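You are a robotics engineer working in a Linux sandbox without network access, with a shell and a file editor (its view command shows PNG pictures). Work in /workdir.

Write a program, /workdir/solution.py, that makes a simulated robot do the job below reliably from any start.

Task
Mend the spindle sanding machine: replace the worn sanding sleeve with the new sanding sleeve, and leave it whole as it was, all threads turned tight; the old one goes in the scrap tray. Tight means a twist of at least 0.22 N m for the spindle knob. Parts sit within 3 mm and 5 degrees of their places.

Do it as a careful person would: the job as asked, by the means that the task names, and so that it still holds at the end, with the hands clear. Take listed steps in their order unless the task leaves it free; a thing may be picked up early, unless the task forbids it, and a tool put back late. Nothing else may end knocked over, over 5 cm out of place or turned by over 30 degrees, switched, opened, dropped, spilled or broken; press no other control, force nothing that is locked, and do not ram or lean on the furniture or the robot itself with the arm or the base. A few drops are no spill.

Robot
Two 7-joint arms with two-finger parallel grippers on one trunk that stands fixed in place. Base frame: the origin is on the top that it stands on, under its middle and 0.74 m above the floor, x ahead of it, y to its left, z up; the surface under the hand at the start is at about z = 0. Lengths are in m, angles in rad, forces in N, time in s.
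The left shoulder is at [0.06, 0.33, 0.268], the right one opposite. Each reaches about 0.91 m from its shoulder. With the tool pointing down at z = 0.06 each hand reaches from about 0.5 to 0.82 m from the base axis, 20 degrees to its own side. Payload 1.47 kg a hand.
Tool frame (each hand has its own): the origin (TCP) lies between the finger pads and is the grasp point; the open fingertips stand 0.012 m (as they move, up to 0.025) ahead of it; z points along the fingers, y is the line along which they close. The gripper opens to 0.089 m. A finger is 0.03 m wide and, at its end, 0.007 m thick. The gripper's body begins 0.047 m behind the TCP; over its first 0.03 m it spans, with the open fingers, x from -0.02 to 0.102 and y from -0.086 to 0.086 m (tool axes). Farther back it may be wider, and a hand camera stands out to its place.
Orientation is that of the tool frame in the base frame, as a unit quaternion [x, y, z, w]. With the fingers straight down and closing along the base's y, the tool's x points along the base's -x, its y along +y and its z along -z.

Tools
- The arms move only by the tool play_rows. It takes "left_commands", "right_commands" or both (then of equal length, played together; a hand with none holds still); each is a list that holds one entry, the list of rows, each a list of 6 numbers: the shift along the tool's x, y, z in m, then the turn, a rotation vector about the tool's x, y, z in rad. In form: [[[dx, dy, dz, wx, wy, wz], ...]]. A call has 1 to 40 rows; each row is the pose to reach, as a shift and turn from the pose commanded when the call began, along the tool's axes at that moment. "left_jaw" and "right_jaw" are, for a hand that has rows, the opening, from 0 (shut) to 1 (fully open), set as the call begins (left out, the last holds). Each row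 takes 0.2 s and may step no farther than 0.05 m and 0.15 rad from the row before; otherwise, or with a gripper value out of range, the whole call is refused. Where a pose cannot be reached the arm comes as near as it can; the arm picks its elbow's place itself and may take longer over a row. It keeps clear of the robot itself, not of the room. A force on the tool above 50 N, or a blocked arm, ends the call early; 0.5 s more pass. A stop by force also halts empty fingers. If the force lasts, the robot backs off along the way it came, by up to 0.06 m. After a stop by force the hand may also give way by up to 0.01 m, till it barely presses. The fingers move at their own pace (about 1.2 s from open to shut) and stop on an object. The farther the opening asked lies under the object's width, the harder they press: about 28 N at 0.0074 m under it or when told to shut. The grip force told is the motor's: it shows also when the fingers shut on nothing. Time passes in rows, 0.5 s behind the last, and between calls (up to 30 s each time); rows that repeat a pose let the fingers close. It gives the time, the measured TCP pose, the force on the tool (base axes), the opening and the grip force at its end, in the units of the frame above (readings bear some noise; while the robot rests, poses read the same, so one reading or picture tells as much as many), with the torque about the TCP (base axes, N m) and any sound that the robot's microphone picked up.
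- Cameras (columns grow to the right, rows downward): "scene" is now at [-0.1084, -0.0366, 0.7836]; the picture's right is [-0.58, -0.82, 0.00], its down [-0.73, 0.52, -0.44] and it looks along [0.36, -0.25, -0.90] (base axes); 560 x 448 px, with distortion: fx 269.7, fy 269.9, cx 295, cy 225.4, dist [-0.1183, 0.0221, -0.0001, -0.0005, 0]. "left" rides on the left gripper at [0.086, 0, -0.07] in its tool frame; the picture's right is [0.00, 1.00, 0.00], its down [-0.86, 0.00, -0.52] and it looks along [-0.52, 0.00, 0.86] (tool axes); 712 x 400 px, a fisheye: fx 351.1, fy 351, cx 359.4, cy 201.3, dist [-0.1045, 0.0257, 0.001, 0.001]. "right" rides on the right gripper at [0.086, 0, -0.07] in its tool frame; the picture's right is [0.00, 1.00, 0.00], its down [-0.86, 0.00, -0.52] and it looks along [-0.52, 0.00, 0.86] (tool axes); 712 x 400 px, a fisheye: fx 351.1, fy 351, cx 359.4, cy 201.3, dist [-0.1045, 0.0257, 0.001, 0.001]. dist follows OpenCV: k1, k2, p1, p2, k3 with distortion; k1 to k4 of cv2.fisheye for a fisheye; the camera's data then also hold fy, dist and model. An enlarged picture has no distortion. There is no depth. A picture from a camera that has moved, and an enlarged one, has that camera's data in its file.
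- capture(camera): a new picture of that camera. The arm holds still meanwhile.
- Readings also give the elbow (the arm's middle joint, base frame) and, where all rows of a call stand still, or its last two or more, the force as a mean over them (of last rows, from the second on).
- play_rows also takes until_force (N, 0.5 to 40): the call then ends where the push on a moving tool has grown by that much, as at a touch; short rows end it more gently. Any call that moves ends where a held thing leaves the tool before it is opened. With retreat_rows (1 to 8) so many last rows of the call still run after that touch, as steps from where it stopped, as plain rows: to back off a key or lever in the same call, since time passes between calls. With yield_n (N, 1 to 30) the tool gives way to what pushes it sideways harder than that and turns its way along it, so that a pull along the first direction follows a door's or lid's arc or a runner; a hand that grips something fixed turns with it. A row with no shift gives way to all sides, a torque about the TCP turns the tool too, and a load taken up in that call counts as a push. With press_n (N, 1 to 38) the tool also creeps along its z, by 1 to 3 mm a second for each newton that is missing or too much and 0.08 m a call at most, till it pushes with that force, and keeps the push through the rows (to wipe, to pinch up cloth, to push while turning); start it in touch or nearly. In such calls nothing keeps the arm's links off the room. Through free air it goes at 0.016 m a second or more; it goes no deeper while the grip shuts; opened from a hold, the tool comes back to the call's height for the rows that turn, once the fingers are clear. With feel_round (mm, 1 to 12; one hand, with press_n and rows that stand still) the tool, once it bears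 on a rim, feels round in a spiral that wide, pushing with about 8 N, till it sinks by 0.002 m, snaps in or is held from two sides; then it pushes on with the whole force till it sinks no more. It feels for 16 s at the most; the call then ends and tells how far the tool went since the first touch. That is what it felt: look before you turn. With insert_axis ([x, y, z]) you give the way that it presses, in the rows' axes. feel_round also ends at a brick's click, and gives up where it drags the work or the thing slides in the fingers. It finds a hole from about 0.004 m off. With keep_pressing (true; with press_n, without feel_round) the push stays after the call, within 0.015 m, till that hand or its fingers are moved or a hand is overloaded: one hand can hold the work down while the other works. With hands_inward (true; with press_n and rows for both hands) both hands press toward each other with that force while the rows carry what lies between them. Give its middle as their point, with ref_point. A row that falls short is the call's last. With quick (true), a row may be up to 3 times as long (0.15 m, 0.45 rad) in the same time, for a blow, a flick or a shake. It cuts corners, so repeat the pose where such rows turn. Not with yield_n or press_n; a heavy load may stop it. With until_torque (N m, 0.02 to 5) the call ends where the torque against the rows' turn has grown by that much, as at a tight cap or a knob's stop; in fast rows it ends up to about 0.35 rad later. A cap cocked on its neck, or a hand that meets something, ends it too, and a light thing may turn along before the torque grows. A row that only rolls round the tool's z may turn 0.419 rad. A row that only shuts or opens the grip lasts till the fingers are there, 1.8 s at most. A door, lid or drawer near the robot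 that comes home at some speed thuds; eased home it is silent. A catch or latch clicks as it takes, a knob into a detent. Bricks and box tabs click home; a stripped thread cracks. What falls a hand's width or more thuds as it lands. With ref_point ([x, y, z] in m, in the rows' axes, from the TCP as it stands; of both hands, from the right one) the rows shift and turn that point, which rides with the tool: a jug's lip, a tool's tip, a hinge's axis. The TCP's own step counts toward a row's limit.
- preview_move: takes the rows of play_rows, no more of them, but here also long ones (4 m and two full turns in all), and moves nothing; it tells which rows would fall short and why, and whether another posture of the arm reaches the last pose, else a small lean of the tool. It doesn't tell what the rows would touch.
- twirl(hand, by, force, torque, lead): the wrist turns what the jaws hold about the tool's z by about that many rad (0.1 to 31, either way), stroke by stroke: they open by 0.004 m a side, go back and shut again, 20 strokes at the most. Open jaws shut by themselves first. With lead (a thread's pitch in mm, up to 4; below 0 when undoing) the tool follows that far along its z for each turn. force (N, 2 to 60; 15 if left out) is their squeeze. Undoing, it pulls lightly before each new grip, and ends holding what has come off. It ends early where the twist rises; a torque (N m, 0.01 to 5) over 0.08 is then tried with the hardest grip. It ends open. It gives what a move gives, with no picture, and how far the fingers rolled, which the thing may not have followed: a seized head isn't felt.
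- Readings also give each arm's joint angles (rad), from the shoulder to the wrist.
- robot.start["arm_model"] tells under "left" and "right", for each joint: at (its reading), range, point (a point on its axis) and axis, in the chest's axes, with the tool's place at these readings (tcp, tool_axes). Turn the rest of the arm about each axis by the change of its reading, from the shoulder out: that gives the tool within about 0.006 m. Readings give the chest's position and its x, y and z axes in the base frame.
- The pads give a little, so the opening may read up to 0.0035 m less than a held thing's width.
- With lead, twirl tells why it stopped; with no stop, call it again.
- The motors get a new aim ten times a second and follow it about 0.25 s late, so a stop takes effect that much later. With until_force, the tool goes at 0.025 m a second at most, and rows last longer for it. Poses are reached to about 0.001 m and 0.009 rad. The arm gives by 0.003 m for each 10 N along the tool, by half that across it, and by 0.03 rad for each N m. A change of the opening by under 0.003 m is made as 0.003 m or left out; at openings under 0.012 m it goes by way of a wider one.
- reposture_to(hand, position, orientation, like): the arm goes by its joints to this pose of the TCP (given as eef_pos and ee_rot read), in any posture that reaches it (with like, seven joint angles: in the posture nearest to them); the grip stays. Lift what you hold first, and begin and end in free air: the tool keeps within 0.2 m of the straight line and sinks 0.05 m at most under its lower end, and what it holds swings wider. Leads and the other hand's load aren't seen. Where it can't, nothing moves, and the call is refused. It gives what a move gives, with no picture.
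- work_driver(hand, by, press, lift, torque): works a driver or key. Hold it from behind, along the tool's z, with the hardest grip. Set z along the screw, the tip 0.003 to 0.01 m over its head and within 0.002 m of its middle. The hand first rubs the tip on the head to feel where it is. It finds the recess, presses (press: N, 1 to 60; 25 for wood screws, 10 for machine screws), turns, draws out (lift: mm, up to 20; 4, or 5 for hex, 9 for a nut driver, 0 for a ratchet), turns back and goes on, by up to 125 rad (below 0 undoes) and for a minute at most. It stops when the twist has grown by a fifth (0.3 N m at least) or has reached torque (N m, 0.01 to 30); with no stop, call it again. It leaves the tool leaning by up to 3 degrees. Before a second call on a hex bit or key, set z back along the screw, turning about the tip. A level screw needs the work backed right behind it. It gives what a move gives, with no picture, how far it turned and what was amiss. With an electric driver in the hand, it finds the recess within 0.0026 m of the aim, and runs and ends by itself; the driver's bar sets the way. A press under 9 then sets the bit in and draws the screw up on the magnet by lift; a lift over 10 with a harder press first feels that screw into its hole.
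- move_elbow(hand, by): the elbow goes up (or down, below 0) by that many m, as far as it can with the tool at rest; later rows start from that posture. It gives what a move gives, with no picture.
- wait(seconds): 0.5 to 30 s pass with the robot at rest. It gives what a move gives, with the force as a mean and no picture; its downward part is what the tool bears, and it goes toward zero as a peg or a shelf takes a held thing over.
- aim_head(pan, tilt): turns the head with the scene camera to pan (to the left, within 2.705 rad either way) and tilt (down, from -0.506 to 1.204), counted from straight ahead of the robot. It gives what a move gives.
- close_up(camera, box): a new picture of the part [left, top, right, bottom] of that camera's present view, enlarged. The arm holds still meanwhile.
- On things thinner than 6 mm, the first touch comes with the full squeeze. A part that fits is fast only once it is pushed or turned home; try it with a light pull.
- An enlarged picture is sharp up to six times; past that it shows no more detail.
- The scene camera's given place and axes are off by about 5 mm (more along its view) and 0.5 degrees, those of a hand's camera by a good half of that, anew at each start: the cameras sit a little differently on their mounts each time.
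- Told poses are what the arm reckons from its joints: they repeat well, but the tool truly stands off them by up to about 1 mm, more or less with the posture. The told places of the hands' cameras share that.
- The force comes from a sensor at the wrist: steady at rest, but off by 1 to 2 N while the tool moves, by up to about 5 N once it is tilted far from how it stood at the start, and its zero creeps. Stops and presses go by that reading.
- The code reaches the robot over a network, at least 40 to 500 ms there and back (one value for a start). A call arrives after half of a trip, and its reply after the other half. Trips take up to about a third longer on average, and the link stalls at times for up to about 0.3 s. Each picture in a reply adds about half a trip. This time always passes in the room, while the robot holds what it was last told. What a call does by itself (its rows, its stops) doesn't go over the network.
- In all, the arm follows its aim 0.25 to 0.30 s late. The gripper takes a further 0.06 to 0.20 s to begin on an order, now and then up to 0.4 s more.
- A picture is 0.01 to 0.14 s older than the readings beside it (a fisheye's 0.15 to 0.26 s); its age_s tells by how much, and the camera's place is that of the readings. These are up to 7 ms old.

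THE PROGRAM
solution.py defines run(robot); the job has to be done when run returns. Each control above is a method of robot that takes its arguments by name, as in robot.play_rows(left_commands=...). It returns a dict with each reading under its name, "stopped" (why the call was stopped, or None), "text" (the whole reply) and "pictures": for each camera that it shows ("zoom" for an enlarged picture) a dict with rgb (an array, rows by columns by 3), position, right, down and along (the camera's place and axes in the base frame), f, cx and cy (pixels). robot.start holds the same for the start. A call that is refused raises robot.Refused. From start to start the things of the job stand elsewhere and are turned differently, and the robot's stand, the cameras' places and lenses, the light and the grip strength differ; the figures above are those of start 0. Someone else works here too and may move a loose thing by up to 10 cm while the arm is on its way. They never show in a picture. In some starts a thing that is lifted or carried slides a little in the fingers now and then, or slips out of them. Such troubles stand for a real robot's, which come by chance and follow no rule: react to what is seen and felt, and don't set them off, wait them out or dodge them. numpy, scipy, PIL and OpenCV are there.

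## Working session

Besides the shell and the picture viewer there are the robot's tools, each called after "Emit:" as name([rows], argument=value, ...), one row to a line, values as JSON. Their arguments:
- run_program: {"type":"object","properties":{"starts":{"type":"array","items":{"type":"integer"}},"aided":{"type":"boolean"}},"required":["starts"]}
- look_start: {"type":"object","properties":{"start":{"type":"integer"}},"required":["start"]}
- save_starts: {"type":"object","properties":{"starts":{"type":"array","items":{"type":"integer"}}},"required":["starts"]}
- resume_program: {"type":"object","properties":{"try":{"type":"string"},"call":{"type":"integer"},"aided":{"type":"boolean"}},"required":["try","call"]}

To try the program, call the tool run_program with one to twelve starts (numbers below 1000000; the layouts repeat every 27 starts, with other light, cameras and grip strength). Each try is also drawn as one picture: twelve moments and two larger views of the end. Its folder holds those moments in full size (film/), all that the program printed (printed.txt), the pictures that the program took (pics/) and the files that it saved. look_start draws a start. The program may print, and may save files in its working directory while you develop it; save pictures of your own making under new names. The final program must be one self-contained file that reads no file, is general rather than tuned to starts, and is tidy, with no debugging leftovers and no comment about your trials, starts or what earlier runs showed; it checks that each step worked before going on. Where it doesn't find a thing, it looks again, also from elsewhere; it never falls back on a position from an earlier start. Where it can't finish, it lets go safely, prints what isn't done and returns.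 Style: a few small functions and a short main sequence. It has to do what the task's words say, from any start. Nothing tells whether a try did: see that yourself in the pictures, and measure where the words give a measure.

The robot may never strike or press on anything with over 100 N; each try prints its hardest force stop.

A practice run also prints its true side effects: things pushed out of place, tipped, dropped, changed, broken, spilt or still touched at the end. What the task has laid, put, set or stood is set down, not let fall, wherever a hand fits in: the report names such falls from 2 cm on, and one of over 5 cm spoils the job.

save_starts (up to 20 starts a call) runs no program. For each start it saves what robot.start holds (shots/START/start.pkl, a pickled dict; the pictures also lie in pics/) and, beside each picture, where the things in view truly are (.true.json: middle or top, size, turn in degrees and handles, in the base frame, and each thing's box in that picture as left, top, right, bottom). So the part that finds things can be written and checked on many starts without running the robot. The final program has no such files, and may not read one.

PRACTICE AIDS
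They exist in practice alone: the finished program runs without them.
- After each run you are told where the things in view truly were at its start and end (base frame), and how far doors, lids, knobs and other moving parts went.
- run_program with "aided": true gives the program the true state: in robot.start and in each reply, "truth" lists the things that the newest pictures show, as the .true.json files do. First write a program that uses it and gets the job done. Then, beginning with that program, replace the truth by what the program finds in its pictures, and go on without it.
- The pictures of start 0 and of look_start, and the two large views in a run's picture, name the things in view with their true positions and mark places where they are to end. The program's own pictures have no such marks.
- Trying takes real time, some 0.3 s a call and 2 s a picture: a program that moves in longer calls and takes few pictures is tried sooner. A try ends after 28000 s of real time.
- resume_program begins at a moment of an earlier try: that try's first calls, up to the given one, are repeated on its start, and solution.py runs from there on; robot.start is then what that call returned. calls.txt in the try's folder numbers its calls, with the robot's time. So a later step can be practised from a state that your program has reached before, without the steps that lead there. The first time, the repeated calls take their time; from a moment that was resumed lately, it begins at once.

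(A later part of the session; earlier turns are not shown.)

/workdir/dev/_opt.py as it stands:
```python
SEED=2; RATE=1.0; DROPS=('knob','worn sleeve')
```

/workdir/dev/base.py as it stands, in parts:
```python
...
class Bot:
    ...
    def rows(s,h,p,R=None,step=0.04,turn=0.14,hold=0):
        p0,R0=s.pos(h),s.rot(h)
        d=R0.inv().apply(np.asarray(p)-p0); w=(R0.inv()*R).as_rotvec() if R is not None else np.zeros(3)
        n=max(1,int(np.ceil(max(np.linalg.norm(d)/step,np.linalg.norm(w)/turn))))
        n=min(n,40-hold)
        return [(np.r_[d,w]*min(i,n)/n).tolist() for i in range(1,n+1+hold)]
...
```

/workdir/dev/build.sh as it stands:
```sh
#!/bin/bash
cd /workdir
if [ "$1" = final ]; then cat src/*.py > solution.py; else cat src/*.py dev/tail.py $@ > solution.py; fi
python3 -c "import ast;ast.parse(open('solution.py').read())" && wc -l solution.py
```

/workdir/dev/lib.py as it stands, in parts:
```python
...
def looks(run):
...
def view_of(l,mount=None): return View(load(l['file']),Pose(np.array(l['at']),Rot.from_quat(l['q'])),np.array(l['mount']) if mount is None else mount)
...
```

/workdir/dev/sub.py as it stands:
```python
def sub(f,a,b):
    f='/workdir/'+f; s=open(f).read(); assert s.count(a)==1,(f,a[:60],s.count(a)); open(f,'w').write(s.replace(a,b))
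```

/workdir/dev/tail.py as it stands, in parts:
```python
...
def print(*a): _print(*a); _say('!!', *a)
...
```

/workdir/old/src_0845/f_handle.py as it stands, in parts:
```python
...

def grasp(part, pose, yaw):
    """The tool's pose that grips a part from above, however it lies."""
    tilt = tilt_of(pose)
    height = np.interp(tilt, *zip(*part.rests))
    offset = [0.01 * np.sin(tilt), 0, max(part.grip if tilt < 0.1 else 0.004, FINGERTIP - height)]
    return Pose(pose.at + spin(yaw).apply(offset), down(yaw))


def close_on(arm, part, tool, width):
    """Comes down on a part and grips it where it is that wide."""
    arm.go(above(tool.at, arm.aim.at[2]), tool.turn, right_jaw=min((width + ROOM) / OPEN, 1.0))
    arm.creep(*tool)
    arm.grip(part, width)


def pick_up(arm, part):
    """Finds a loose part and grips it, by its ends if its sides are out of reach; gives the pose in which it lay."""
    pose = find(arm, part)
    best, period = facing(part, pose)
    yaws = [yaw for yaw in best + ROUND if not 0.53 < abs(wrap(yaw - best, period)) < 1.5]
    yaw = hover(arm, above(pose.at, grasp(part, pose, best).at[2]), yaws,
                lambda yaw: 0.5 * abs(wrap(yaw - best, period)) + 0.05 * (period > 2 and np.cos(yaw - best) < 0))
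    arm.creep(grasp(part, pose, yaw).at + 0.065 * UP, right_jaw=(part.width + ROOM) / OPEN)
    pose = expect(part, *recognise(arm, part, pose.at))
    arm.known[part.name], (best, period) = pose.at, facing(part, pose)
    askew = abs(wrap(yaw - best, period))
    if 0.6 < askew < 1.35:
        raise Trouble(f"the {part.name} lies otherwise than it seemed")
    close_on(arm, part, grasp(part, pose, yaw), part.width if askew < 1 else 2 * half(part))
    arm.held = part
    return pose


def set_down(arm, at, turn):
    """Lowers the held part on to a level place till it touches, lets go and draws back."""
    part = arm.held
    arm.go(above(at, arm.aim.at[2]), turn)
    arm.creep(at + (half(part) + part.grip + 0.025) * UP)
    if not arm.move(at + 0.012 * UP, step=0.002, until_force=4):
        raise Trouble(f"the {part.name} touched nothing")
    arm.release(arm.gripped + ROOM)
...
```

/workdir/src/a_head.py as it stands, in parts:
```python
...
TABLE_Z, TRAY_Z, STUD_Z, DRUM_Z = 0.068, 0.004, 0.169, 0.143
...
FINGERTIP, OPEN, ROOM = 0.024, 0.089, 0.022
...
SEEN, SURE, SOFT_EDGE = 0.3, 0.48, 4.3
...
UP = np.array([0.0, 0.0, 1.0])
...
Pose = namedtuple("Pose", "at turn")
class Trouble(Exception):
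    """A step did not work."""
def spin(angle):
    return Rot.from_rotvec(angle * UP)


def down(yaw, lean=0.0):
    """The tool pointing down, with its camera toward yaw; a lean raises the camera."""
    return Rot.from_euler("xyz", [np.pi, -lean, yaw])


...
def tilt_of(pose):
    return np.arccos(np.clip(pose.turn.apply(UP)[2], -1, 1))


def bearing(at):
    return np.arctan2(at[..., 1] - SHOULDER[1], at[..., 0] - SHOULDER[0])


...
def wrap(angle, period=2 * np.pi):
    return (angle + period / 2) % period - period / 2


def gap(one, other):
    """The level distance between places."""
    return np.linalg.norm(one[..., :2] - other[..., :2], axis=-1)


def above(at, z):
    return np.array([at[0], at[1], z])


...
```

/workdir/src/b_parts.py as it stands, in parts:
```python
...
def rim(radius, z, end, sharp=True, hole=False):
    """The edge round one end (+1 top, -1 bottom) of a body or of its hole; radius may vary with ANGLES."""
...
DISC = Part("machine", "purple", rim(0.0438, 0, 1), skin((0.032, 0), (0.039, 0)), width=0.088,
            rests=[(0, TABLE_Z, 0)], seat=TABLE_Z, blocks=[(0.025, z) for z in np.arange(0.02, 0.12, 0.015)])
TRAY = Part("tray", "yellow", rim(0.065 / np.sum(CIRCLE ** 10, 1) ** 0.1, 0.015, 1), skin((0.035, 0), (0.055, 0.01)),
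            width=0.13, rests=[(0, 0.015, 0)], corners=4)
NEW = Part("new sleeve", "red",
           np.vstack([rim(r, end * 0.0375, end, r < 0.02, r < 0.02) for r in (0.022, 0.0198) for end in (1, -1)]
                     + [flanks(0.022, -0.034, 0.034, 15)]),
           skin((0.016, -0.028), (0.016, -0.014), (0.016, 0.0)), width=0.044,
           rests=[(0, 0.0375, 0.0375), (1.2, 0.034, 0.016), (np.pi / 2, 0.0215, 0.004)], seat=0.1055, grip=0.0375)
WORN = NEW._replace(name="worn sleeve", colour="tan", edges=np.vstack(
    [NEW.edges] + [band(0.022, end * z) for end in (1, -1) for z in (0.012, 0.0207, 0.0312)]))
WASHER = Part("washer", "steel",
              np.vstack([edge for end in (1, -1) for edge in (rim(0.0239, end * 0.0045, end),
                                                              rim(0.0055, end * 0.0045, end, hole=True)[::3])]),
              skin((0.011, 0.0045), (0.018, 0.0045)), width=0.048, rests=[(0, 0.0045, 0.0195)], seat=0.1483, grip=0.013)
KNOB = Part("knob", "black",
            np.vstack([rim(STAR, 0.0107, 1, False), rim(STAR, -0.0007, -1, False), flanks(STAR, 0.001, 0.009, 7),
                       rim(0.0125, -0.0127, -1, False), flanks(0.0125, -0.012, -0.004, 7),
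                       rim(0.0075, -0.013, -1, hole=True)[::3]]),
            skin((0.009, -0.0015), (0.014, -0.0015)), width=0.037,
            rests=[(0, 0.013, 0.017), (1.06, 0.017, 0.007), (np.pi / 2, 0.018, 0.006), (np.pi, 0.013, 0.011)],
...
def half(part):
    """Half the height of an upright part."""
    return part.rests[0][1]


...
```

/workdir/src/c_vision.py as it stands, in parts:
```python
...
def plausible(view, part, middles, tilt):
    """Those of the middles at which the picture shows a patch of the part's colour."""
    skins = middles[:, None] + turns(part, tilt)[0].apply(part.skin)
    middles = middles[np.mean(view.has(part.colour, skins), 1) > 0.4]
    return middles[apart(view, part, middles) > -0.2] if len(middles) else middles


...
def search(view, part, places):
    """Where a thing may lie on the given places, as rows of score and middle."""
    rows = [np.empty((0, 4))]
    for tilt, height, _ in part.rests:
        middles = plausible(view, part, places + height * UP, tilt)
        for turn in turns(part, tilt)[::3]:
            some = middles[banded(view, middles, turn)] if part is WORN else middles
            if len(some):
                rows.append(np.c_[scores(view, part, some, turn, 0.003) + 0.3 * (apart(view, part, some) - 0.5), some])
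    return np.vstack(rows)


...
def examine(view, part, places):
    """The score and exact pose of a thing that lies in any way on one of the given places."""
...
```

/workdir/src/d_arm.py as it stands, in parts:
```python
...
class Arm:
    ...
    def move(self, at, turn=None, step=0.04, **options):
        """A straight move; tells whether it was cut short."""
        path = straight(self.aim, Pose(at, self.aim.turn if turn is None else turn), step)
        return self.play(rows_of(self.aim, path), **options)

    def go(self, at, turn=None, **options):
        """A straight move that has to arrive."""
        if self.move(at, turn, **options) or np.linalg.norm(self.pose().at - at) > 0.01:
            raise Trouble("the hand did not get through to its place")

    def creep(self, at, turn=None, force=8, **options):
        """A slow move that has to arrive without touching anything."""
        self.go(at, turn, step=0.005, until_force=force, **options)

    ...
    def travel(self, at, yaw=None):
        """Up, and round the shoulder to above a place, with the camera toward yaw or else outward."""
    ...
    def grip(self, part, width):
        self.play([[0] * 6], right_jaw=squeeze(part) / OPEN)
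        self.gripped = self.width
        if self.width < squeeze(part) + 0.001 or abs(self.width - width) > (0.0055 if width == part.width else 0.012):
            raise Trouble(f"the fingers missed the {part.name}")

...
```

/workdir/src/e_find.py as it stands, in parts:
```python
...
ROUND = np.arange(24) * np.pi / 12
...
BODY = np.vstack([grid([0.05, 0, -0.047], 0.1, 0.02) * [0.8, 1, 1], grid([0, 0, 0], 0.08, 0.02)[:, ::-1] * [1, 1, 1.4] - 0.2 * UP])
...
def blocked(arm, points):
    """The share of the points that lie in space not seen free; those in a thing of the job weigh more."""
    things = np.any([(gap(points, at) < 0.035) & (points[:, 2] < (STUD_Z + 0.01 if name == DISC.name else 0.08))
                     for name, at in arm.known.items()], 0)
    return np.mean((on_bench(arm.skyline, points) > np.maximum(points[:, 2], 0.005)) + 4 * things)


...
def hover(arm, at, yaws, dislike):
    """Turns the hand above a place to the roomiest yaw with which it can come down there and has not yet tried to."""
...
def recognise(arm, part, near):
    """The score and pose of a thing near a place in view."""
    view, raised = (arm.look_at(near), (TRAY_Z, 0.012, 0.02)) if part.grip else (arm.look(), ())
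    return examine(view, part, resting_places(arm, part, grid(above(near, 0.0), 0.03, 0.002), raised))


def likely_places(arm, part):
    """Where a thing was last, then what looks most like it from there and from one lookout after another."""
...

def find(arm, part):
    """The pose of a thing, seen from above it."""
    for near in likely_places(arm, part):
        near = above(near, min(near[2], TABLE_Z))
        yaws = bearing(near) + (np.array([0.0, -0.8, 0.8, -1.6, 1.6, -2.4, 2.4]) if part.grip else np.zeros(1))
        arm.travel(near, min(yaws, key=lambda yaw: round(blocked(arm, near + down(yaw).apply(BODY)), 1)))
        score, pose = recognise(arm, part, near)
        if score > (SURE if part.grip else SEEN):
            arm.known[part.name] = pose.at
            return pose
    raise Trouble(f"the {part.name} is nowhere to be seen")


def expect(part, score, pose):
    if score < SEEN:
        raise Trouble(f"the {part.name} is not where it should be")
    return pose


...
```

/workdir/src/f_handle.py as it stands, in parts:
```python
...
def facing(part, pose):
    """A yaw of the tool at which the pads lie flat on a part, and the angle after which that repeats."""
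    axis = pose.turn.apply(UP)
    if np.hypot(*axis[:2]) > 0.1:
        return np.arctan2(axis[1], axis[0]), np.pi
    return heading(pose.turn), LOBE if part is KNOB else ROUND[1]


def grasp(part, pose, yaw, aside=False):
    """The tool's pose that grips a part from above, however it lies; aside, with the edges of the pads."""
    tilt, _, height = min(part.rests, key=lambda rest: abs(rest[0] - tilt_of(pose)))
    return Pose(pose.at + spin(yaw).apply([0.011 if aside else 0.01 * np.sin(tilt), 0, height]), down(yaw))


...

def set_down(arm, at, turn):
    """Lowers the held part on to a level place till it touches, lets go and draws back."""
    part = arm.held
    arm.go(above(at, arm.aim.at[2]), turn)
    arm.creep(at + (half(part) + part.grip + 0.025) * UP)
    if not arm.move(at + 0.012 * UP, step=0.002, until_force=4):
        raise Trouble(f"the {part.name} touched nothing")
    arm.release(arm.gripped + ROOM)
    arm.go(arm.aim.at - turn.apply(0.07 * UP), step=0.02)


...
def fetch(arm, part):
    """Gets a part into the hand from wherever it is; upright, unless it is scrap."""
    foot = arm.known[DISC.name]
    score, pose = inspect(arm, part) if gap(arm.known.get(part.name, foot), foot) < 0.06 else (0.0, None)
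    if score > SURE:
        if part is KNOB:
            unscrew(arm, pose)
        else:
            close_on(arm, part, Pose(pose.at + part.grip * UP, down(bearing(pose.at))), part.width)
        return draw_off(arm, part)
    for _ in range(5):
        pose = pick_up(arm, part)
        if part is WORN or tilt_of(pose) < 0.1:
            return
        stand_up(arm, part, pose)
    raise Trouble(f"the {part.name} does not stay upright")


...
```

```bash
cd /workdir; python3 - <<'E'
import sys,re,glob; sys.path.insert(0,'dev')
from sub import sub
C='src/c_vision.py'; F='src/f_handle.py'; E_='src/e_find.py'
sub(C,'''            if len(some):
                rows.append(''','''            rows.append(''')
sub(C,'''    rows = [np.empty((0, 4))]
''','''    rows = []
''')
sub(C,''' > -0.2] if len(middles) else middles''',''' > -0.2]''')
s=open(E_).read(); a=s.index('def find'); b=s.index('def expect')
s=s[:a]+'''def sights(arm, near):
    """Two yaws with which to look at a place: the least hidden one near to outward, and the best from another side."""
    def hidden(yaw):
        return blocked(arm, near + down(yaw).apply(BODY))

    yaws = bearing(near) + np.array([0.0, -0.8, 0.8, -1.6, 1.6, -2.4, 2.4])
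    first = min(yaws, key=lambda yaw: round(hidden(yaw), 1))
    return first, min(yaws[np.abs(yaws - first) > 1], key=hidden)


def find(arm, part):
    """The pose of a thing, seen from above it."""
    for near in likely_places(arm, part):
        near = above(near, min(near[2], TABLE_Z))
        for yaw in sights(arm, near) if part.grip else [None]:
            arm.travel(near, yaw)
            score, pose = recognise(arm, part, near)
            if score > (SURE if part.grip else SEEN):
                arm.known[part.name] = pose.at
                return pose
            if score < SEEN + 0.05:
                break
    raise Trouble(f"the {part.name} is nowhere to be seen")


'''+s[b:]
open(E_,'w').write(s)
s=open(F).read(); a=s.index('def grasp'); b=s.index('def set_down')
s=s[:a]+'''def grasp(part, pose, yaw):
    """The tool's pose that grips a part from above, however it lies."""
    tilt, _, height = min(part.rests, key=lambda rest: abs(rest[0] - tilt_of(pose)))
    return Pose(pose.at + spin(yaw).apply([0.01 * np.sin(tilt), 0, height]), down(yaw))


def close_on(arm, part, tool, width):
    """Comes down on a part and grips it where it is that wide."""
    arm.go(above(tool.at, arm.aim.at[2]), tool.turn, right_jaw=min((width + ROOM) / OPEN, 1.0))
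    arm.creep(*tool)
    arm.grip(part, width)


def approach(arm, part):
    """Finds a loose part and looks at it again from close by; gives its pose, the grasp and its width there.

    A lying part is taken by its ends if its sides are out of reach."""
    pose = find(arm, part)
    best, period = facing(part, pose)
    yaws = [yaw for yaw in best + ROUND if not 0.53 < abs(wrap(yaw - best, period)) < 1.5]
    yaw = hover(arm, above(pose.at, grasp(part, pose, best).at[2]), yaws,
                lambda yaw: 0.5 * abs(wrap(yaw - best, period)) + 0.05 * (period > 2 and np.cos(yaw - best) < 0))
    arm.creep(grasp(part, pose, yaw).at + 0.065 * UP, right_jaw=(part.width + ROOM) / OPEN)
    pose = expect(part, *recognise(arm, part, pose.at))
    arm.known[part.name], (best, period) = pose.at, facing(part, pose)
    askew = abs(wrap(yaw - best, period))
    if 0.6 < askew < 1.35:
        raise Trouble(f"the {part.name} lies otherwise than it seemed")
    return pose, grasp(part, pose, yaw), part.width if askew < 1 else 2 * half(part)


def pick_up(arm, part):
    """Grips a loose part; gives the pose in which it lay. One under the table's edge is drawn out by its rim."""
    pose, (at, turn), width = approach(arm, part)
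    under = arm.move(at + 0.045 * UP, step=0.005, until_force=8)
    if under:
        arm.go(arm.aim.at + 0.004 * UP)
        at = above(pose.at, at[2]) + turn.apply([0.012, 0, 0])
    close_on(arm, part, Pose(at, turn), width)
    arm.held = part
    if under:
        arm.creep(at + turn.apply([0.025, 0, -0.008]))
    return pose


'''+s[b:]
open(F,'w').write(s)
sub(F,'if part is WORN or tilt_of(pose) < 0.1:','if part is WORN or tilt_of(pose) < 0.1 and gap(pose.at, arm.aim.at) < 0.005:')
E
python3 - <<'E'
exec(open('/workdir/dev/lib.py').read())
import warnings; warnings.simplefilter('error')
L=looks('054_start0'); v=view_of(list(L.values())[0])
for P in (DISC,TRAY,NEW,WORN,WASHER,KNOB): print(P.name,search(v,P,np.zeros((0,3))).shape,examine(v,P,np.zeros((0,3))),search(v,P,np.array([[.3,-.3,0]])).shape)
E
cat runs/054*/log.txt | grep -o "q=\[[-.0-9]*" | cut -c4- | sort -n | uniq -c | awk '{printf "%s:%s ",$2,$1}'; echo; cat runs/054*/log.txt | grep -o " e=[.0-9]*" | sort | uniq -c | head -8; grep -h "leant\|hardest" runs/054*/log.txt | cut -c1-60,150-330 | head -5
```

```text
machine (0, 4) (0.0, None) (0, 4)
tray (0, 4) (0.0, None) (0, 4)
new sleeve (0, 4) (0.0, None) (0, 4)
worn sleeve (0, 4) (0.0, None) (0, 4)
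washer (0, 4) (0.0, None) (1, 4)
knob (0, 4) (0.0, None) (4, 4)
-2.3:2 -2.2:1 -2.0:5 -1.9:5 -1.8:7 -1.7:11 -1.6:5 -1.5:2 -1.4:13 -1.3:20 -1.2:32 -1.1:18 -1.0:53 -0.9:92 -0.8:87 -0.7:222 -0.6:424 -0.5:159 -0.4:204 -0.3:272 -0.2:249 -0.1:219 -0.0:141 0.0:143 0.1:345 0.2:359 0.3:152 0.4:205 0.5:159 0.6:68 0.7:41 0.8:87 0.9:29 1.0:31 1.1:16 1.2:21 1.3:6 1.4:3 1.5:1 1.6:2 1.7:1 1.9:4 2.0:2 
      1  e=0.26
      1  e=0.29
      1  e=0.31
      4  e=0.32
      4  e=0.33
      5  e=0.34
      1  e=0.35
      3  e=0.36Exception ignored in: <_io.FileIO name='/workdir/runs/054_start0/looks.json' mode='rb' closefd=True>
Traceback (most recent call last):
  File "<string>", line 15, in looks
ResourceWarning: unclosed file <_io.TextIOWrapper name='/workdir/runs/054_start0/looks.json' mode='r' encoding='UTF-8'>
Exception ignored in: <_io.FileIO name='/workdir/runs/054_start0/pics/489_right.json' mode='rb' closefd=True>
Traceback (most recent call last):
  File "<string>", line 21, in looks
ResourceWarning: unclosed file <_io.TextIOWrapper name='/workdir/runs/054_start0/pics/489_right.json' mode='r' encoding='UTF-8'>
Exception ignored in: <_io.FileIO name='/workdir/runs/054_start0/pics/486_zoom.json' mode='rb' closefd=True>
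Traceback (most recent call last):
  File "<string>", line 21, in looks
ResourceWarning: unclosed file <_io.TextIOWrapper name='/workdir/runs/054_start0/pics/486_zoom.json' mode='r' encoding='UTF-8'>
Exception ignored in: <_io.FileIO name='/workdir/runs/054_start0/pics/485_right.json' mode='rb' closefd=True>
Traceback (most recent call last):
  File "<string>", line 21, in looks
ResourceWarning: unclosed file <_io.TextIOWrapper name='/workdir/runs/054_start0/pics/485_right.json' mode='r' encoding='UTF-8'>
Exception ignored in: <_io.FileIO name='/workdir/runs/054_start0/pics/482_right.json' mode='rb' closefd=True>
Traceback (most recent call last):
  File "<string>", line 21, in looks
ResourceWarning: unclosed file <_io.TextIOWrapper name='/workdir/runs/054_start0/pics/482_right.json' mode='r' encoding='UTF-8'>
Exception ignored in: <_io.FileIO name='/workdir/runs/054_start0/pics/480_right.json' mode='rb' closefd=True>
Traceback (most recent call last):
  File "<string>", line 21, in looks
ResourceWarning: unclosed file <_io.TextIOWrapper name='/workdir/runs/054_start0/pics/480_right.json' mode='r' encoding='UTF-8'>
Exception ignored in: <_io.FileIO name='/workdir/runs/054_start0/pics/341_right.json' mode='rb' closefd=True>
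Traceback (most recent call last):
  File "<string>", line 21, in looks
ResourceWarning: unclosed file <_io.TextIOWrapper name='/workdir/runs/054_start0/pics/341_right.json' mode='r' encoding='UTF-8'>
Exception ignored in: <_io.FileIO name='/workdir/runs/054_start0/pics/339_right.json' mode='rb' closefd=True>
Traceback (most recent call last):
  File "<string>", line 21, in looks
ResourceWarning: unclosed file <_io.TextIOWrapper name='/workdir/runs/054_start0/pics/339_right.json' mode='r' encoding='UTF-8'>
Exception ignored in: <_io.FileIO name='/workdir/runs/054_start0/pics/333_right.json' mode='rb' closefd=True>
Traceback (most recent call last):
  File "<string>", line 21, in looks
ResourceWarning: unclosed file <_io.TextIOWrapper name='/workdir/runs/054_start0/pics/333_right.json' mode='r' encoding='UTF-8'>
Exception ignored in: <_io.FileIO name='/workdir/runs/054_start0/pics/331_right.json' mode='rb' closefd=True>
Traceback (most recent call last):
  File "<string>", line 21, in looks
ResourceWarning: unclosed file <_io.TextIOWrapper name='/workdir/runs/054_start0/pics/331_right.json' mode='r' encoding='UTF-8'>
Exception ignored in: <_io.FileIO name='/workdir/runs/054_start0/pics/325_zoom.json' mode='rb' closefd=True>
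Traceback (most recent call last):
  File "<string>", line 21, in looks
ResourceWarning: unclosed file <_io.TextIOWrapper name='/workdir/runs/054_start0/pics/325_zoom.json' mode='r' encoding='UTF-8'>
Exception ignored in: <_io.FileIO name='/workdir/runs/054_start0/pics/324_right.json' mode='rb' closefd=True>
Traceback (most recent call last):
  File "<string>", line 21, in looks
ResourceWarning: unclosed file <_io.TextIOWrapper name='/workdir/runs/054_start0/pics/324_right.json' mode='r' encoding='UTF-8'>
Exception ignored in: <_io.FileIO name='/workdir/runs/054_start0/pics/319_zoom.json' mode='rb' closefd=True>
Traceback (most recent call last):
  File "<string>", line 21, in looks
ResourceWarning: unclosed file <_io.TextIOWrapper name='/workdir/runs/054_start0/pics/319_zoom.json' mode='r' encoding='UTF-8'>
Exception ignored in: <_io.FileIO name='/workdir/runs/054_start0/pics/318_right.json' mode='rb' closefd=True>
Traceback (most recent call last):
  File "<string>", line 21, in looks
ResourceWarning: unclosed file <_io.TextIOWrapper name='/workdir/runs/054_start0/pics/318_right.json' mode='r' encoding='UTF-8'>
Exception ignored in: <_io.FileIO name='/workdir/runs/054_start0/pics/315_right.json' mode='rb' closefd=True>
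Traceback (most recent call last):
  File "<string>", line 21, in looks
ResourceWarning: unclosed file <_io.TextIOWrapper name='/workdir/runs/054_start0/pics/315_right.json' mode='r' encoding='UTF-8'>
Exception ignored in: <_io.FileIO name='/workdir/runs/054_start0/pics/313_right.json' mode='rb' closefd=True>
Traceback (most recent call last):
  File "<string>", line 21, in looks
ResourceWarning: unclosed file <_io.TextIOWrapper name='/workdir/runs/054_start0/pics/313_right.json' mode='r' encoding='UTF-8'>
Exception ignored in: <_io.FileIO name='/workdir/runs/054_start0/pics/307_right.json' mode='rb' closefd=True>
Traceback (most recent call last):
  File "<string>", line 21, in looks
ResourceWarning: unclosed file <_io.TextIOWrapper name='/workdir/runs/054_start0/pics/307_right.json' mode='r' encoding='UTF-8'>
Exception ignored in: <_io.FileIO name='/workdir/runs/054_start0/pics/305_right.json' mode='rb' closefd=True>
Traceback (most recent call last):
  File "<string>", line 21, in looks
ResourceWarning: unclosed file <_io.TextIOWrapper name='/workdir/runs/054_start0/pics/305_right.json' mode='r' encoding='UTF-8'>
Exception ignored in: <_io.FileIO name='/workdir/runs/054_start0/pics/298_zoom.json' mode='rb' closefd=True>
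Traceback (most recent call last):
  File "<string>", line 21, in looks
ResourceWarning: unclosed file <_io.TextIOWrapper name='/workdir/runs/054_start0/pics/298_zoom.json' mode='r' encoding='UTF-8'>
Exception ignored in: <_io.FileIO name='/workdir/runs/054_start0/pics/297_right.json' mode='rb' closefd=True>
Traceback (most recent call last):
  File "<string>", line 21, in looks
ResourceWarning: unclosed file <_io.TextIOWrapper name='/workdir/runs/054_start0/pics/297_right.json' mode='r' encoding='UTF-8'>
Exception ignored in: <_io.FileIO name='/workdir/runs/054_start0/pics/293_zoom.json' mode='rb' closefd=True>
Traceback (most recent call last):
  File "<string>", line 21, in looks
ResourceWarning: unclosed file <_io.TextIOWrapper name='/workdir/runs/054_start0/pics/293_zoom.json' mode='r' encoding='UTF-8'>
Exception ignored in: <_io.FileIO name='/workdir/runs/054_start0/pics/292_right.json' mode='rb' closefd=True>
Traceback (most recent call last):
  File "<string>", line 21, in looks
ResourceWarning: unclosed file <_io.TextIOWrapper name='/workdir/runs/054_start0/pics/292_right.json' mode='r' encoding='UTF-8'>
Exception ignored in: <_io.FileIO name='/workdir/runs/054_start0/pics/288_right.json' mode='rb' closefd=True>
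Traceback (most recent call last):
  File "<string>", line 21, in looks
ResourceWarning: unclosed file <_io.TextIOWrapper name='/workdir/runs/054_start0/pics/288_right.json' mode='r' encoding='UTF-8'>
Exception ignored in: <_io.FileIO name='/workdir/runs/054_start0/pics/286_right.json' mode='rb' closefd=True>
Traceback (most recent call last):
  File "<string>", line 21, in looks
ResourceWarning: unclosed file <_io.TextIOWrapper name='/workdir/runs/054_start0/pics/286_right.json' mode='r' encoding='UTF-8'>
Exception ignored in: <_io.FileIO name='/workdir/runs/054_start0/pics/280_right.json' mode='rb' closefd=True>
Traceback (most recent call last):
  File "<string>", line 21, in looks
ResourceWarning: unclosed file <_io.TextIOWrapper name='/workdir/runs/054_start0/pics/280_right.json' mode='r' encoding='UTF-8'>
Exception ignored in: <_io.FileIO name='/workdir/runs/054_start0/pics/278_right.json' mode='rb' closefd=True>
Traceback (most recent call last):
  File "<string>", line 21, in looks
ResourceWarning: unclosed file <_io.TextIOWrapper name='/workdir/runs/054_start0/pics/278_right.json' mode='r' encoding='UTF-8'>
Exception ignored in: <_io.FileIO name='/workdir/runs/054_start0/pics/271_zoom.json' mode='rb' closefd=True>
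Traceback (most recent call last):
  File "<string>", line 21, in looks
ResourceWarning: unclosed file <_io.TextIOWrapper name='/workdir/runs/054_start0/pics/271_zoom.json' mode='r' encoding='UTF-8'>
Exception ignored in: <_io.FileIO name='/workdir/runs/054_start0/pics/270_right.json' mode='rb' closefd=True>
Traceback (most recent call last):
  File "<string>", line 21, in looks
ResourceWarning: unclosed file <_io.TextIOWrapper name='/workdir/runs/054_start0/pics/270_right.json' mode='r' encoding='UTF-8'>
Exception ignored in: <_io.FileIO name='/workdir/runs/054_start0/pics/266_zoom.json' mode='rb' closefd=True>
Traceback (most recent call last):
  File "<string>", line 21, in looks
ResourceWarning: unclosed file <_io.TextIOWrapper name='/workdir/runs/054_start0/pics/266_zoom.json' mode='r' encoding='UTF-8'>
Exception ignored in: <_io.FileIO name='/workdir/runs/054_start0/pics/264_right.json' mode='rb' closefd=True>
Traceback (most recent call last):
  File "<string>", line 21, in looks
ResourceWarning: unclosed file <_io.TextIOWrapper name='/workdir/runs/054_start0/pics/264_right.json' mode='r' encoding='UTF-8'>
Exception ignored in: <_io.FileIO name='/workdir/runs/054_start0/pics/262_right.json' mode='rb' closefd=True>
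Traceback (most recent call last):
  File "<string>", line 21, in looks
ResourceWarning: unclosed file <_io.TextIOWrapper name='/workdir/runs/054_start0/pics/262_right.json' mode='r' encoding='UTF-8'>
Exception ignored in: <_io.FileIO name='/workdir/runs/054_start0/pics/260_zoom.json' mode='rb' closefd=True>
Traceback (most recent call last):
  File "<string>", line 21, in looks
ResourceWarning: unclosed file <_io.TextIOWrapper name='/workdir/runs/054_start0/pics/260_zoom.json' mode='r' encoding='UTF-8'>
Exception ignored in: <_io.FileIO name='/workdir/runs/054_start0/pics/259_right.json' mode='rb' closefd=True>
Traceback (most recent call last):
  File "<string>", line 21, in looks
ResourceWarning: unclosed file <_io.TextIOWrapper name='/workdir/runs/054_start0/pics/259_right.json' mode='r' encoding='UTF-8'>
Exception ignored in: <_io.FileIO name='/workdir/runs/054_start0/pics/250_right.json' mode='rb' closefd=True>
Traceback (most recent call last):
  File "<string>", line 21, in looks
ResourceWarning: unclosed file <_io.TextIOWrapper name='/workdir/runs/054_start0/pics/250_right.json' mode='r' encoding='UTF-8'>
Exception ignored in: <_io.FileIO name='/workdir/runs/054_start0/pics/246_right.json' mode='rb' closefd=True>
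Traceback (most recent call last):
  File "<string>", line 21, in looks
ResourceWarning: unclosed file <_io.TextIOWrapper name='/workdir/runs/054_start0/pics/246_right.json' mode='r' encoding='UTF-8'>
Exception ignored in: <_io.FileIO name='/workdir/runs/054_start0/pics/238_right.json' mode='rb' closefd=True>
Traceback (most recent call last):
  File "<string>", line 21, in looks
ResourceWarning: unclosed file <_io.TextIOWrapper name='/workdir/runs/054_start0/pics/238_right.json' mode='r' encoding='UTF-8'>
Exception ignored in: <_io.FileIO name='/workdir/runs/054_start0/pics/236_right.json' mode='rb' closefd=True>
Traceback (most recent call last):
  File "<string>", line 21, in looks
ResourceWarning: unclosed file <_io.TextIOWrapper name='/workdir/runs/054_start0/pics/236_right.json' mode='r' encoding='UTF-8'>
Exception ignored in: <_io.FileIO name='/workdir/runs/054_start0/pics/234_zoom.json' mode='rb' closefd=True>
Traceback (most recent call last):
  File "<string>", line 21, in looks
ResourceWarning: unclosed file <_io.TextIOWrapper name='/workdir/runs/054_start0/pics/234_zoom.json' mode='r' encoding='UTF-8'>
Exception ignored in: <_io.FileIO name='/workdir/runs/054_start0/pics/233_right.json' mode='rb' closefd=True>
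Traceback (most recent call last):
  File "<string>", line 21, in looks
ResourceWarning: unclosed file <_io.TextIOWrapper name='/workdir/runs/054_start0/pics/233_right.json' mode='r' encoding='UTF-8'>
Exception ignored in: <_io.FileIO name='/workdir/runs/054_start0/pics/223_right.json' mode='rb' closefd=True>
Traceback (most recent call last):
  File "<string>", line 21, in looks
ResourceWarning: unclosed file <_io.TextIOWrapper name='/workdir/runs/054_start0/pics/223_right.json' mode='r' encoding='UTF-8'>
Exception ignored in: <_io.FileIO name='/workdir/runs/054_start0/pics/215_right.json' mode='rb' closefd=True>
Traceback (most recent call last):
  File "<string>", line 21, in looks
ResourceWarning: unclosed file <_io.TextIOWrapper name='/workdir/runs/054_start0/pics/215_right.json' mode='r' encoding='UTF-8'>
Exception ignored in: <_io.FileIO name='/workdir/runs/054_start0/pics/213_right.json' mode='rb' closefd=True>
Traceback (most recent call last):
  File "<string>", line 21, in looks
ResourceWarning: unclosed file <_io.TextIOWrapper name='/workdir/runs/054_start0/pics/213_right.json' mode='r' encoding='UTF-8'>
Exception ignored in: <_io.FileIO name='/workdir/runs/054_start0/pics/211_zoom.json' mode='rb' closefd=True>
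Traceback (most recent call last):
  File "<string>", line 21, in looks
ResourceWarning: unclosed file <_io.TextIOWrapper name='/workdir/runs/054_start0/pics/211_zoom.json' mode='r' encoding='UTF-8'>
Exception ignored in: <_io.FileIO name='/workdir/runs/054_start0/pics/210_right.json' mode='rb' closefd=True>
Traceback (most recent call last):
  File "<string>", line 21, in looks
ResourceWarning: unclosed file <_io.TextIOWrapper name='/workdir/runs/054_start0/pics/210_right.json' mode='r' encoding='UTF-8'>
Exception ignored in: <_io.FileIO name='/workdir/runs/054_start0/pics/200_right.json' mode='rb' closefd=True>
Traceback (most recent call last):
  File "<string>", line 21, in looks
ResourceWarning: unclosed file <_io.TextIOWrapper name='/workdir/runs/054_start0/pics/200_right.json' mode='r' encoding='UTF-8'>
Exception ignored in: <_io.FileIO name='/workdir/runs/054_start0/pics/192_zoom.json' mode='rb' closefd=True>
Traceback (most recent call last):
  File "<string>", line 21, in looks
ResourceWarning: unclosed file <_io.TextIOWrapper name='/workdir/runs/054_start0/pics/192_zoom.json' mode='r' encoding='UTF-8'>
Exception ignored in: <_io.FileIO name='/workdir/runs/054_start0/pics/191_right.json' mode='rb' closefd=True>
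Traceback (most recent call last):
  File "<string>", line 21, in looks
ResourceWarning: unclosed file <_io.TextIOWrapper name='/workdir/runs/054_start0/pics/191_right.json' mode='r' encoding='UTF-8'>
Exception ignored in: <_io.FileIO name='/workdir/runs/054_start0/pics/186_zoom.json' mode='rb' closefd=True>
Traceback (most recent call last):
  File "<string>", line 21, in looks
ResourceWarning: unclosed file <_io.TextIOWrapper name='/workdir/runs/054_start0/pics/186_zoom.json' mode='r' encoding='UTF-8'>
Exception ignored in: <_io.FileIO name='/workdir/runs/054_start0/pics/185_right.json' mode='rb' closefd=True>
Traceback (most recent call last):
  File "<string>", line 21, in looks
ResourceWarning: unclosed file <_io.TextIOWrapper name='/workdir/runs/054_start0/pics/185_right.json' mode='r' encoding='UTF-8'>
Exception ignored in: <_io.FileIO name='/workdir/runs/054_start0/pics/175_right.json' mode='rb' closefd=True>
Traceback (most recent call last):
  File "<string>", line 21, in looks
ResourceWarning: unclosed file <_io.TextIOWrapper name='/workdir/runs/054_start0/pics/175_right.json' mode='r' encoding='UTF-8'>
Exception ignored in: <_io.FileIO name='/workdir/runs/054_start0/pics/169_right.json' mode='rb' closefd=True>
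Traceback (most recent call last):
  File "<string>", line 21, in looks
ResourceWarning: unclosed file <_io.TextIOWrapper name='/workdir/runs/054_start0/pics/169_right.json' mode='r' encoding='UTF-8'>
Exception ignored in: <_io.FileIO name='/workdir/runs/054_start0/pics/166_right.json' mode='rb' closefd=True>
Traceback (most recent call last):
  File "<string>", line 21, in looks
ResourceWarning: unclosed file <_io.TextIOWrapper name='/workdir/runs/054_start0/pics/166_right.json' mode='r' encoding='UTF-8'>
Exception ignored in: <_io.FileIO name='/workdir/runs/054_start0/pics/159_zoom.json' mode='rb' closefd=True>
Traceback (most recent call last):
  File "<string>", line 21, in looks
ResourceWarning: unclosed file <_io.TextIOWrapper name='/workdir/runs/054_start0/pics/159_zoom.json' mode='r' encoding='UTF-8'>
Exception ignored in: <_io.FileIO name='/workdir/runs/054_start0/pics/158_right.json' mode='rb' closefd=True>
Traceback (most recent call last):
  File "<string>", line 21, in looks
ResourceWarning: unclosed file <_io.TextIOWrapper name='/workdir/runs/054_start0/pics/158_right.json' mode='r' encoding='UTF-8'>
Exception ignored in: <_io.FileIO name='/workdir/runs/054_start0/pics/153_zoom.json' mode='rb' closefd=True>
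Traceback (most recent call last):
  File "<string>", line 21, in looks
ResourceWarning: unclosed file <_io.TextIOWrapper name='/workdir/runs/054_start0/pics/153_zoom.json' mode='r' encoding='UTF-8'>
Exception ignored in: <_io.FileIO name='/workdir/runs/054_start0/pics/152_right.json' mode='rb' closefd=True>
Traceback (most recent call last):
  File "<string>", line 21, in looks
ResourceWarning: unclosed file <_io.TextIOWrapper name='/workdir/runs/054_start0/pics/152_right.json' mode='r' encoding='UTF-8'>
Exception ignored in: <_io.FileIO name='/workdir/runs/054_start0/pics/149_right.json' mode='rb' closefd=True>
Traceback (most recent call last):
  File "<string>", line 21, in looks
ResourceWarning: unclosed file <_io.TextIOWrapper name='/workdir/runs/054_start0/pics/149_right.json' mode='r' encoding='UTF-8'>
Exception ignored in: <_io.FileIO name='/workdir/runs/054_start0/pics/147_zoom.json' mode='rb' closefd=True>
Traceback (most recent call last):
  File "<string>", line 21, in looks
ResourceWarning: unclosed file <_io.TextIOWrapper name='/workdir/runs/054_start0/pics/147_zoom.json' mode='r' encoding='UTF-8'>
Exception ignored in: <_io.FileIO name='/workdir/runs/054_start0/pics/146_right.json' mode='rb' closefd=True>
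Traceback (most recent call last):
  File "<string>", line 21, in looks
ResourceWarning: unclosed file <_io.TextIOWrapper name='/workdir/runs/054_start0/pics/146_right.json' mode='r' encoding='UTF-8'>
Exception ignored in: <_io.FileIO name='/workdir/runs/054_start0/pics/143_zoom.json' mode='rb' closefd=True>
Traceback (most recent call last):
  File "<string>", line 21, in looks
ResourceWarning: unclosed file <_io.TextIOWrapper name='/workdir/runs/054_start0/pics/143_zoom.json' mode='r' encoding='UTF-8'>
Exception ignored in: <_io.FileIO name='/workdir/runs/054_start0/pics/142_right.json' mode='rb' closefd=True>
Traceback (most recent call last):
  File "<string>", line 21, in looks
ResourceWarning: unclosed file <_io.TextIOWrapper name='/workdir/runs/054_start0/pics/142_right.json' mode='r' encoding='UTF-8'>
Exception ignored in: <_io.FileIO name='/workdir/runs/054_start0/pics/140_zoom.json' mode='rb' closefd=True>
Traceback (most recent call last):
  File "<string>", line 21, in looks
ResourceWarning: unclosed file <_io.TextIOWrapper name='/workdir/runs/054_start0/pics/140_zoom.json' mode='r' encoding='UTF-8'>
Exception ignored in: <_io.FileIO name='/workdir/runs/054_start0/pics/139_right.json' mode='rb' closefd=True>
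Traceback (most recent call last):
  File "<string>", line 21, in looks
ResourceWarning: unclosed file <_io.TextIOWrapper name='/workdir/runs/054_start0/pics/139_right.json' mode='r' encoding='UTF-8'>
Exception ignored in: <_io.FileIO name='/workdir/runs/054_start0/pics/136_right.json' mode='rb' closefd=True>
Traceback (most recent call last):
  File "<string>", line 21, in looks
ResourceWarning: unclosed file <_io.TextIOWrapper name='/workdir/runs/054_start0/pics/136_right.json' mode='r' encoding='UTF-8'>
Exception ignored in: <_io.FileIO name='/workdir/runs/054_start0/pics/135_zoom.json' mode='rb' closefd=True>
Traceback (most recent call last):
  File "<string>", line 21, in looks
ResourceWarning: unclosed file <_io.TextIOWrapper name='/workdir/runs/054_start0/pics/135_zoom.json' mode='r' encoding='UTF-8'>
Exception ignored in: <_io.FileIO name='/workdir/runs/054_start0/pics/134_right.json' mode='rb' closefd=True>
Traceback (most recent call last):
  File "<string>", line 21, in looks
ResourceWarning: unclosed file <_io.TextIOWrapper name='/workdir/runs/054_start0/pics/134_right.json' mode='r' encoding='UTF-8'>
Exception ignored in: <_io.FileIO name='/workdir/runs/054_start0/pics/130_right.json' mode='rb' closefd=True>
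Traceback (most recent call last):
  File "<string>", line 21, in looks
ResourceWarning: unclosed file <_io.TextIOWrapper name='/workdir/runs/054_start0/pics/130_right.json' mode='r' encoding='UTF-8'>
Exception ignored in: <_io.FileIO name='/workdir/runs/054_start0/pics/036_right.json' mode='rb' closefd=True>
Traceback (most recent call last):
  File "<string>", line 21, in looks
ResourceWarning: unclosed file <_io.TextIOWrapper name='/workdir/runs/054_start0/pics/036_right.json' mode='r' encoding='UTF-8'>
Exception ignored in: <_io.FileIO name='/workdir/runs/054_start0/pics/034_right.json' mode='rb' closefd=True>
Traceback (most recent call last):
  File "<string>", line 21, in looks
ResourceWarning: unclosed file <_io.TextIOWrapper name='/workdir/runs/054_start0/pics/034_right.json' mode='r' encoding='UTF-8'>
Exception ignored in: <_io.FileIO name='/workdir/runs/054_start0/pics/031_zoom.json' mode='rb' closefd=True>
Traceback (most recent call last):
  File "<string>", line 21, in looks
ResourceWarning: unclosed file <_io.TextIOWrapper name='/workdir/runs/054_start0/pics/031_zoom.json' mode='r' encoding='UTF-8'>
Exception ignored in: <_io.FileIO name='/workdir/runs/054_start0/pics/030_right.json' mode='rb' closefd=True>
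Traceback (most recent call last):
  File "<string>", line 21, in looks
ResourceWarning: unclosed file <_io.TextIOWrapper name='/workdir/runs/054_start0/pics/030_right.json' mode='r' encoding='UTF-8'>
Exception ignored in: <_io.FileIO name='/workdir/runs/054_start0/pics/027_right.json' mode='rb' closefd=True>
Traceback (most recent call last):
  File "<string>", line 21, in looks
ResourceWarning: unclosed file <_io.TextIOWrapper name='/workdir/runs/054_start0/pics/027_right.json' mode='r' encoding='UTF-8'>
Exception ignored in: <_io.FileIO name='/workdir/runs/054_start0/pics/025_right.json' mode='rb' closefd=True>
Traceback (most recent call last):
  File "<string>", line 21, in looks
ResourceWarning: unclosed file <_io.TextIOWrapper name='/workdir/runs/054_start0/pics/025_right.json' mode='r' encoding='UTF-8'>
Exception ignored in: <_io.FileIO name='/workdir/runs/054_start0/pics/022_right.json' mode='rb' closefd=True>
Traceback (most recent call last):
  File "<string>", line 21, in looks
ResourceWarning: unclosed file <_io.TextIOWrapper name='/workdir/runs/054_start0/pics/022_right.json' mode='r' encoding='UTF-8'>
Exception ignored in: <_io.FileIO name='/workdir/runs/054_start0/pics/018_right.json' mode='rb' closefd=True>
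Traceback (most recent call last):
  File "<string>", line 21, in looks
ResourceWarning: unclosed file <_io.TextIOWrapper name='/workdir/runs/054_start0/pics/018_right.json' mode='r' encoding='UTF-8'>
Exception ignored in: <_io.FileIO name='/workdir/runs/054_start0/pics/016_right.json' mode='rb' closefd=True>
Traceback (most recent call last):
  File "<string>", line 21, in looks
ResourceWarning: unclosed file <_io.TextIOWrapper name='/workdir/runs/054_start0/pics/016_right.json' mode='r' encoding='UTF-8'>
Exception ignored in: <_io.FileIO name='/workdir/runs/054_start0/pics/013_right.json' mode='rb' closefd=True>
Traceback (most recent call last):
  File "<string>", line 21, in looks
ResourceWarning: unclosed file <_io.TextIOWrapper name='/workdir/runs/054_start0/pics/013_right.json' mode='r' encoding='UTF-8'>
Exception ignored in: <_io.FileIO name='/workdir/runs/054_start0/pics/010_right.json' mode='rb' closefd=True>
Traceback (most recent call last):
  File "<string>", line 21, in looks
ResourceWarning: unclosed file <_io.TextIOWrapper name='/workdir/runs/054_start0/pics/010_right.json' mode='r' encoding='UTF-8'>
Exception ignored in: <_io.FileIO name='/workdir/runs/054_start0/pics/008_right.json' mode='rb' closefd=True>
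Traceback (most recent call last):
  File "<string>", line 21, in looks
ResourceWarning: unclosed file <_io.TextIOWrapper name='/workdir/runs/054_start0/pics/008_right.json' mode='r' encoding='UTF-8'>
Exception ignored in: <_io.FileIO name='/workdir/runs/054_start0/pics/006_right.json' mode='rb' closefd=True>
Traceback (most recent call last):
  File "<string>", line 21, in looks
ResourceWarning: unclosed file <_io.TextIOWrapper name='/workdir/runs/054_start0/pics/006_right.json' mode='r' encoding='UTF-8'>
Exception ignored in: <_io.FileIO name='/workdir/runs/054_start0/pics/006_right.json' mode='rb' closefd=True>
Traceback (most recent call last):
  File "/workdir/dev/io_.py", line 3, in load
    p=json.load(open(path[:-4]+'.json'))
ResourceWarning: unclosed file <_io.TextIOWrapper name='/workdir/runs/054_start0/pics/006_right.json' mode='r' encoding='UTF-8'>
```

```bash
cd /workdir; grep -H " e=0.2\| e=0.3[0-4]" runs/054*/log.txt | sed -E 's/runs.054_start//; s/.log.txt//; s/\{.*\}//; s/ z=.* q=/ q=/; s/ g=.*//; s/ +/ /g' | cut -c1-100 | head -20; echo "SEED=3; RATE=0.8; DROPS=('knob','worn sleeve','washer','new sleeve')" > dev/_opt.py; dev/build.sh dev/_opt.py dev/inject.py
```

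```text
13: #431 play22 t=1025.6 p=[-0.0405 -0.1297 0.2996] yaw=-0.364 q=[-1.5, -1.5, 0.6] e=0.34
14: #258 play23 t=579.5 p=[ 0.0204 -0.0997 0.3003] yaw=0.142 q=[-1.8, -1.7, 0.6] e=0.29
23: #141 play14 t=285.7 p=[-0.0654 -0.1109 0.2998] yaw=-0.313 q=[-1.6, -1.5, 0.7] e=0.33
23: #272 play9 t=586.2 p=[ 0.0398 -0.4647 0.3001] yaw=-1.719 q=[1.9, -1.8, -0.4] e=0.26
23: #356 play5 t=788.2 p=[ 0.1554 -0.4153 0.301 ] yaw=0.068 q=[1.1, -1.5, -0.3] e=0.34
23: #404 play13 t=893.3 p=[ 0.0303 -0.4898 0.299 ] yaw=-1.758 q=[1.2, -1.5, -0.4] e=0.34
25: #222 play4 t=426.8 p=[ 0.0304 -0.4849 0.2991] yaw=-0.154 q=[1.5, -1.6, -0.4] e=0.31
5: #261 play3 t=608.8 p=[ 0.2405 -0.1948 0.2196] yaw=0.643 q=[-1.9, 1.5, 2.4] e=0.34
5: #263 play2 t=611.1 p=[ 0.2405 -0.1948 0.2196] yaw=0.645 q=[-1.9, 1.5, 2.4] e=0.34
5: #264 play13 t=614.5 p=[ 0.2407 -0.1946 0.1609] yaw=0.643 q=[-2.0, 1.5, 2.2] e=0.32
5: #265 play1 t=616.7 p=[ 0.2406 -0.1946 0.1609] yaw=0.643 q=[-2.0, 1.5, 2.2] e=0.32
5: #266 play8 t=619.1 p=[ 0.2408 -0.1945 0.1945] yaw=0.645 q=[-1.9, 1.5, 2.3] e=0.33
7: #250 play40 t=551.8 p=[ 0.2166 -0.5424 0.0944] yaw=1.345 q=[1.2, -1.4, -1.2] e=0.33
7: #253 play2 t=560.3 p=[ 0.1974 -0.5507 0.0943] yaw=1.345 q=[1.2, -1.4, -1.2] e=0.33
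7: #254 play11 t=563.2 p=[ 0.1979 -0.5512 0.0459] yaw=1.345 q=[1.2, -1.4, -1.4] e=0.32
7: #255 play1 t=565.3 p=[ 0.197 -0.5508 0.0458] yaw=1.345 q=[1.2, -1.4, -1.4] e=0.32
1083 solution.py
```

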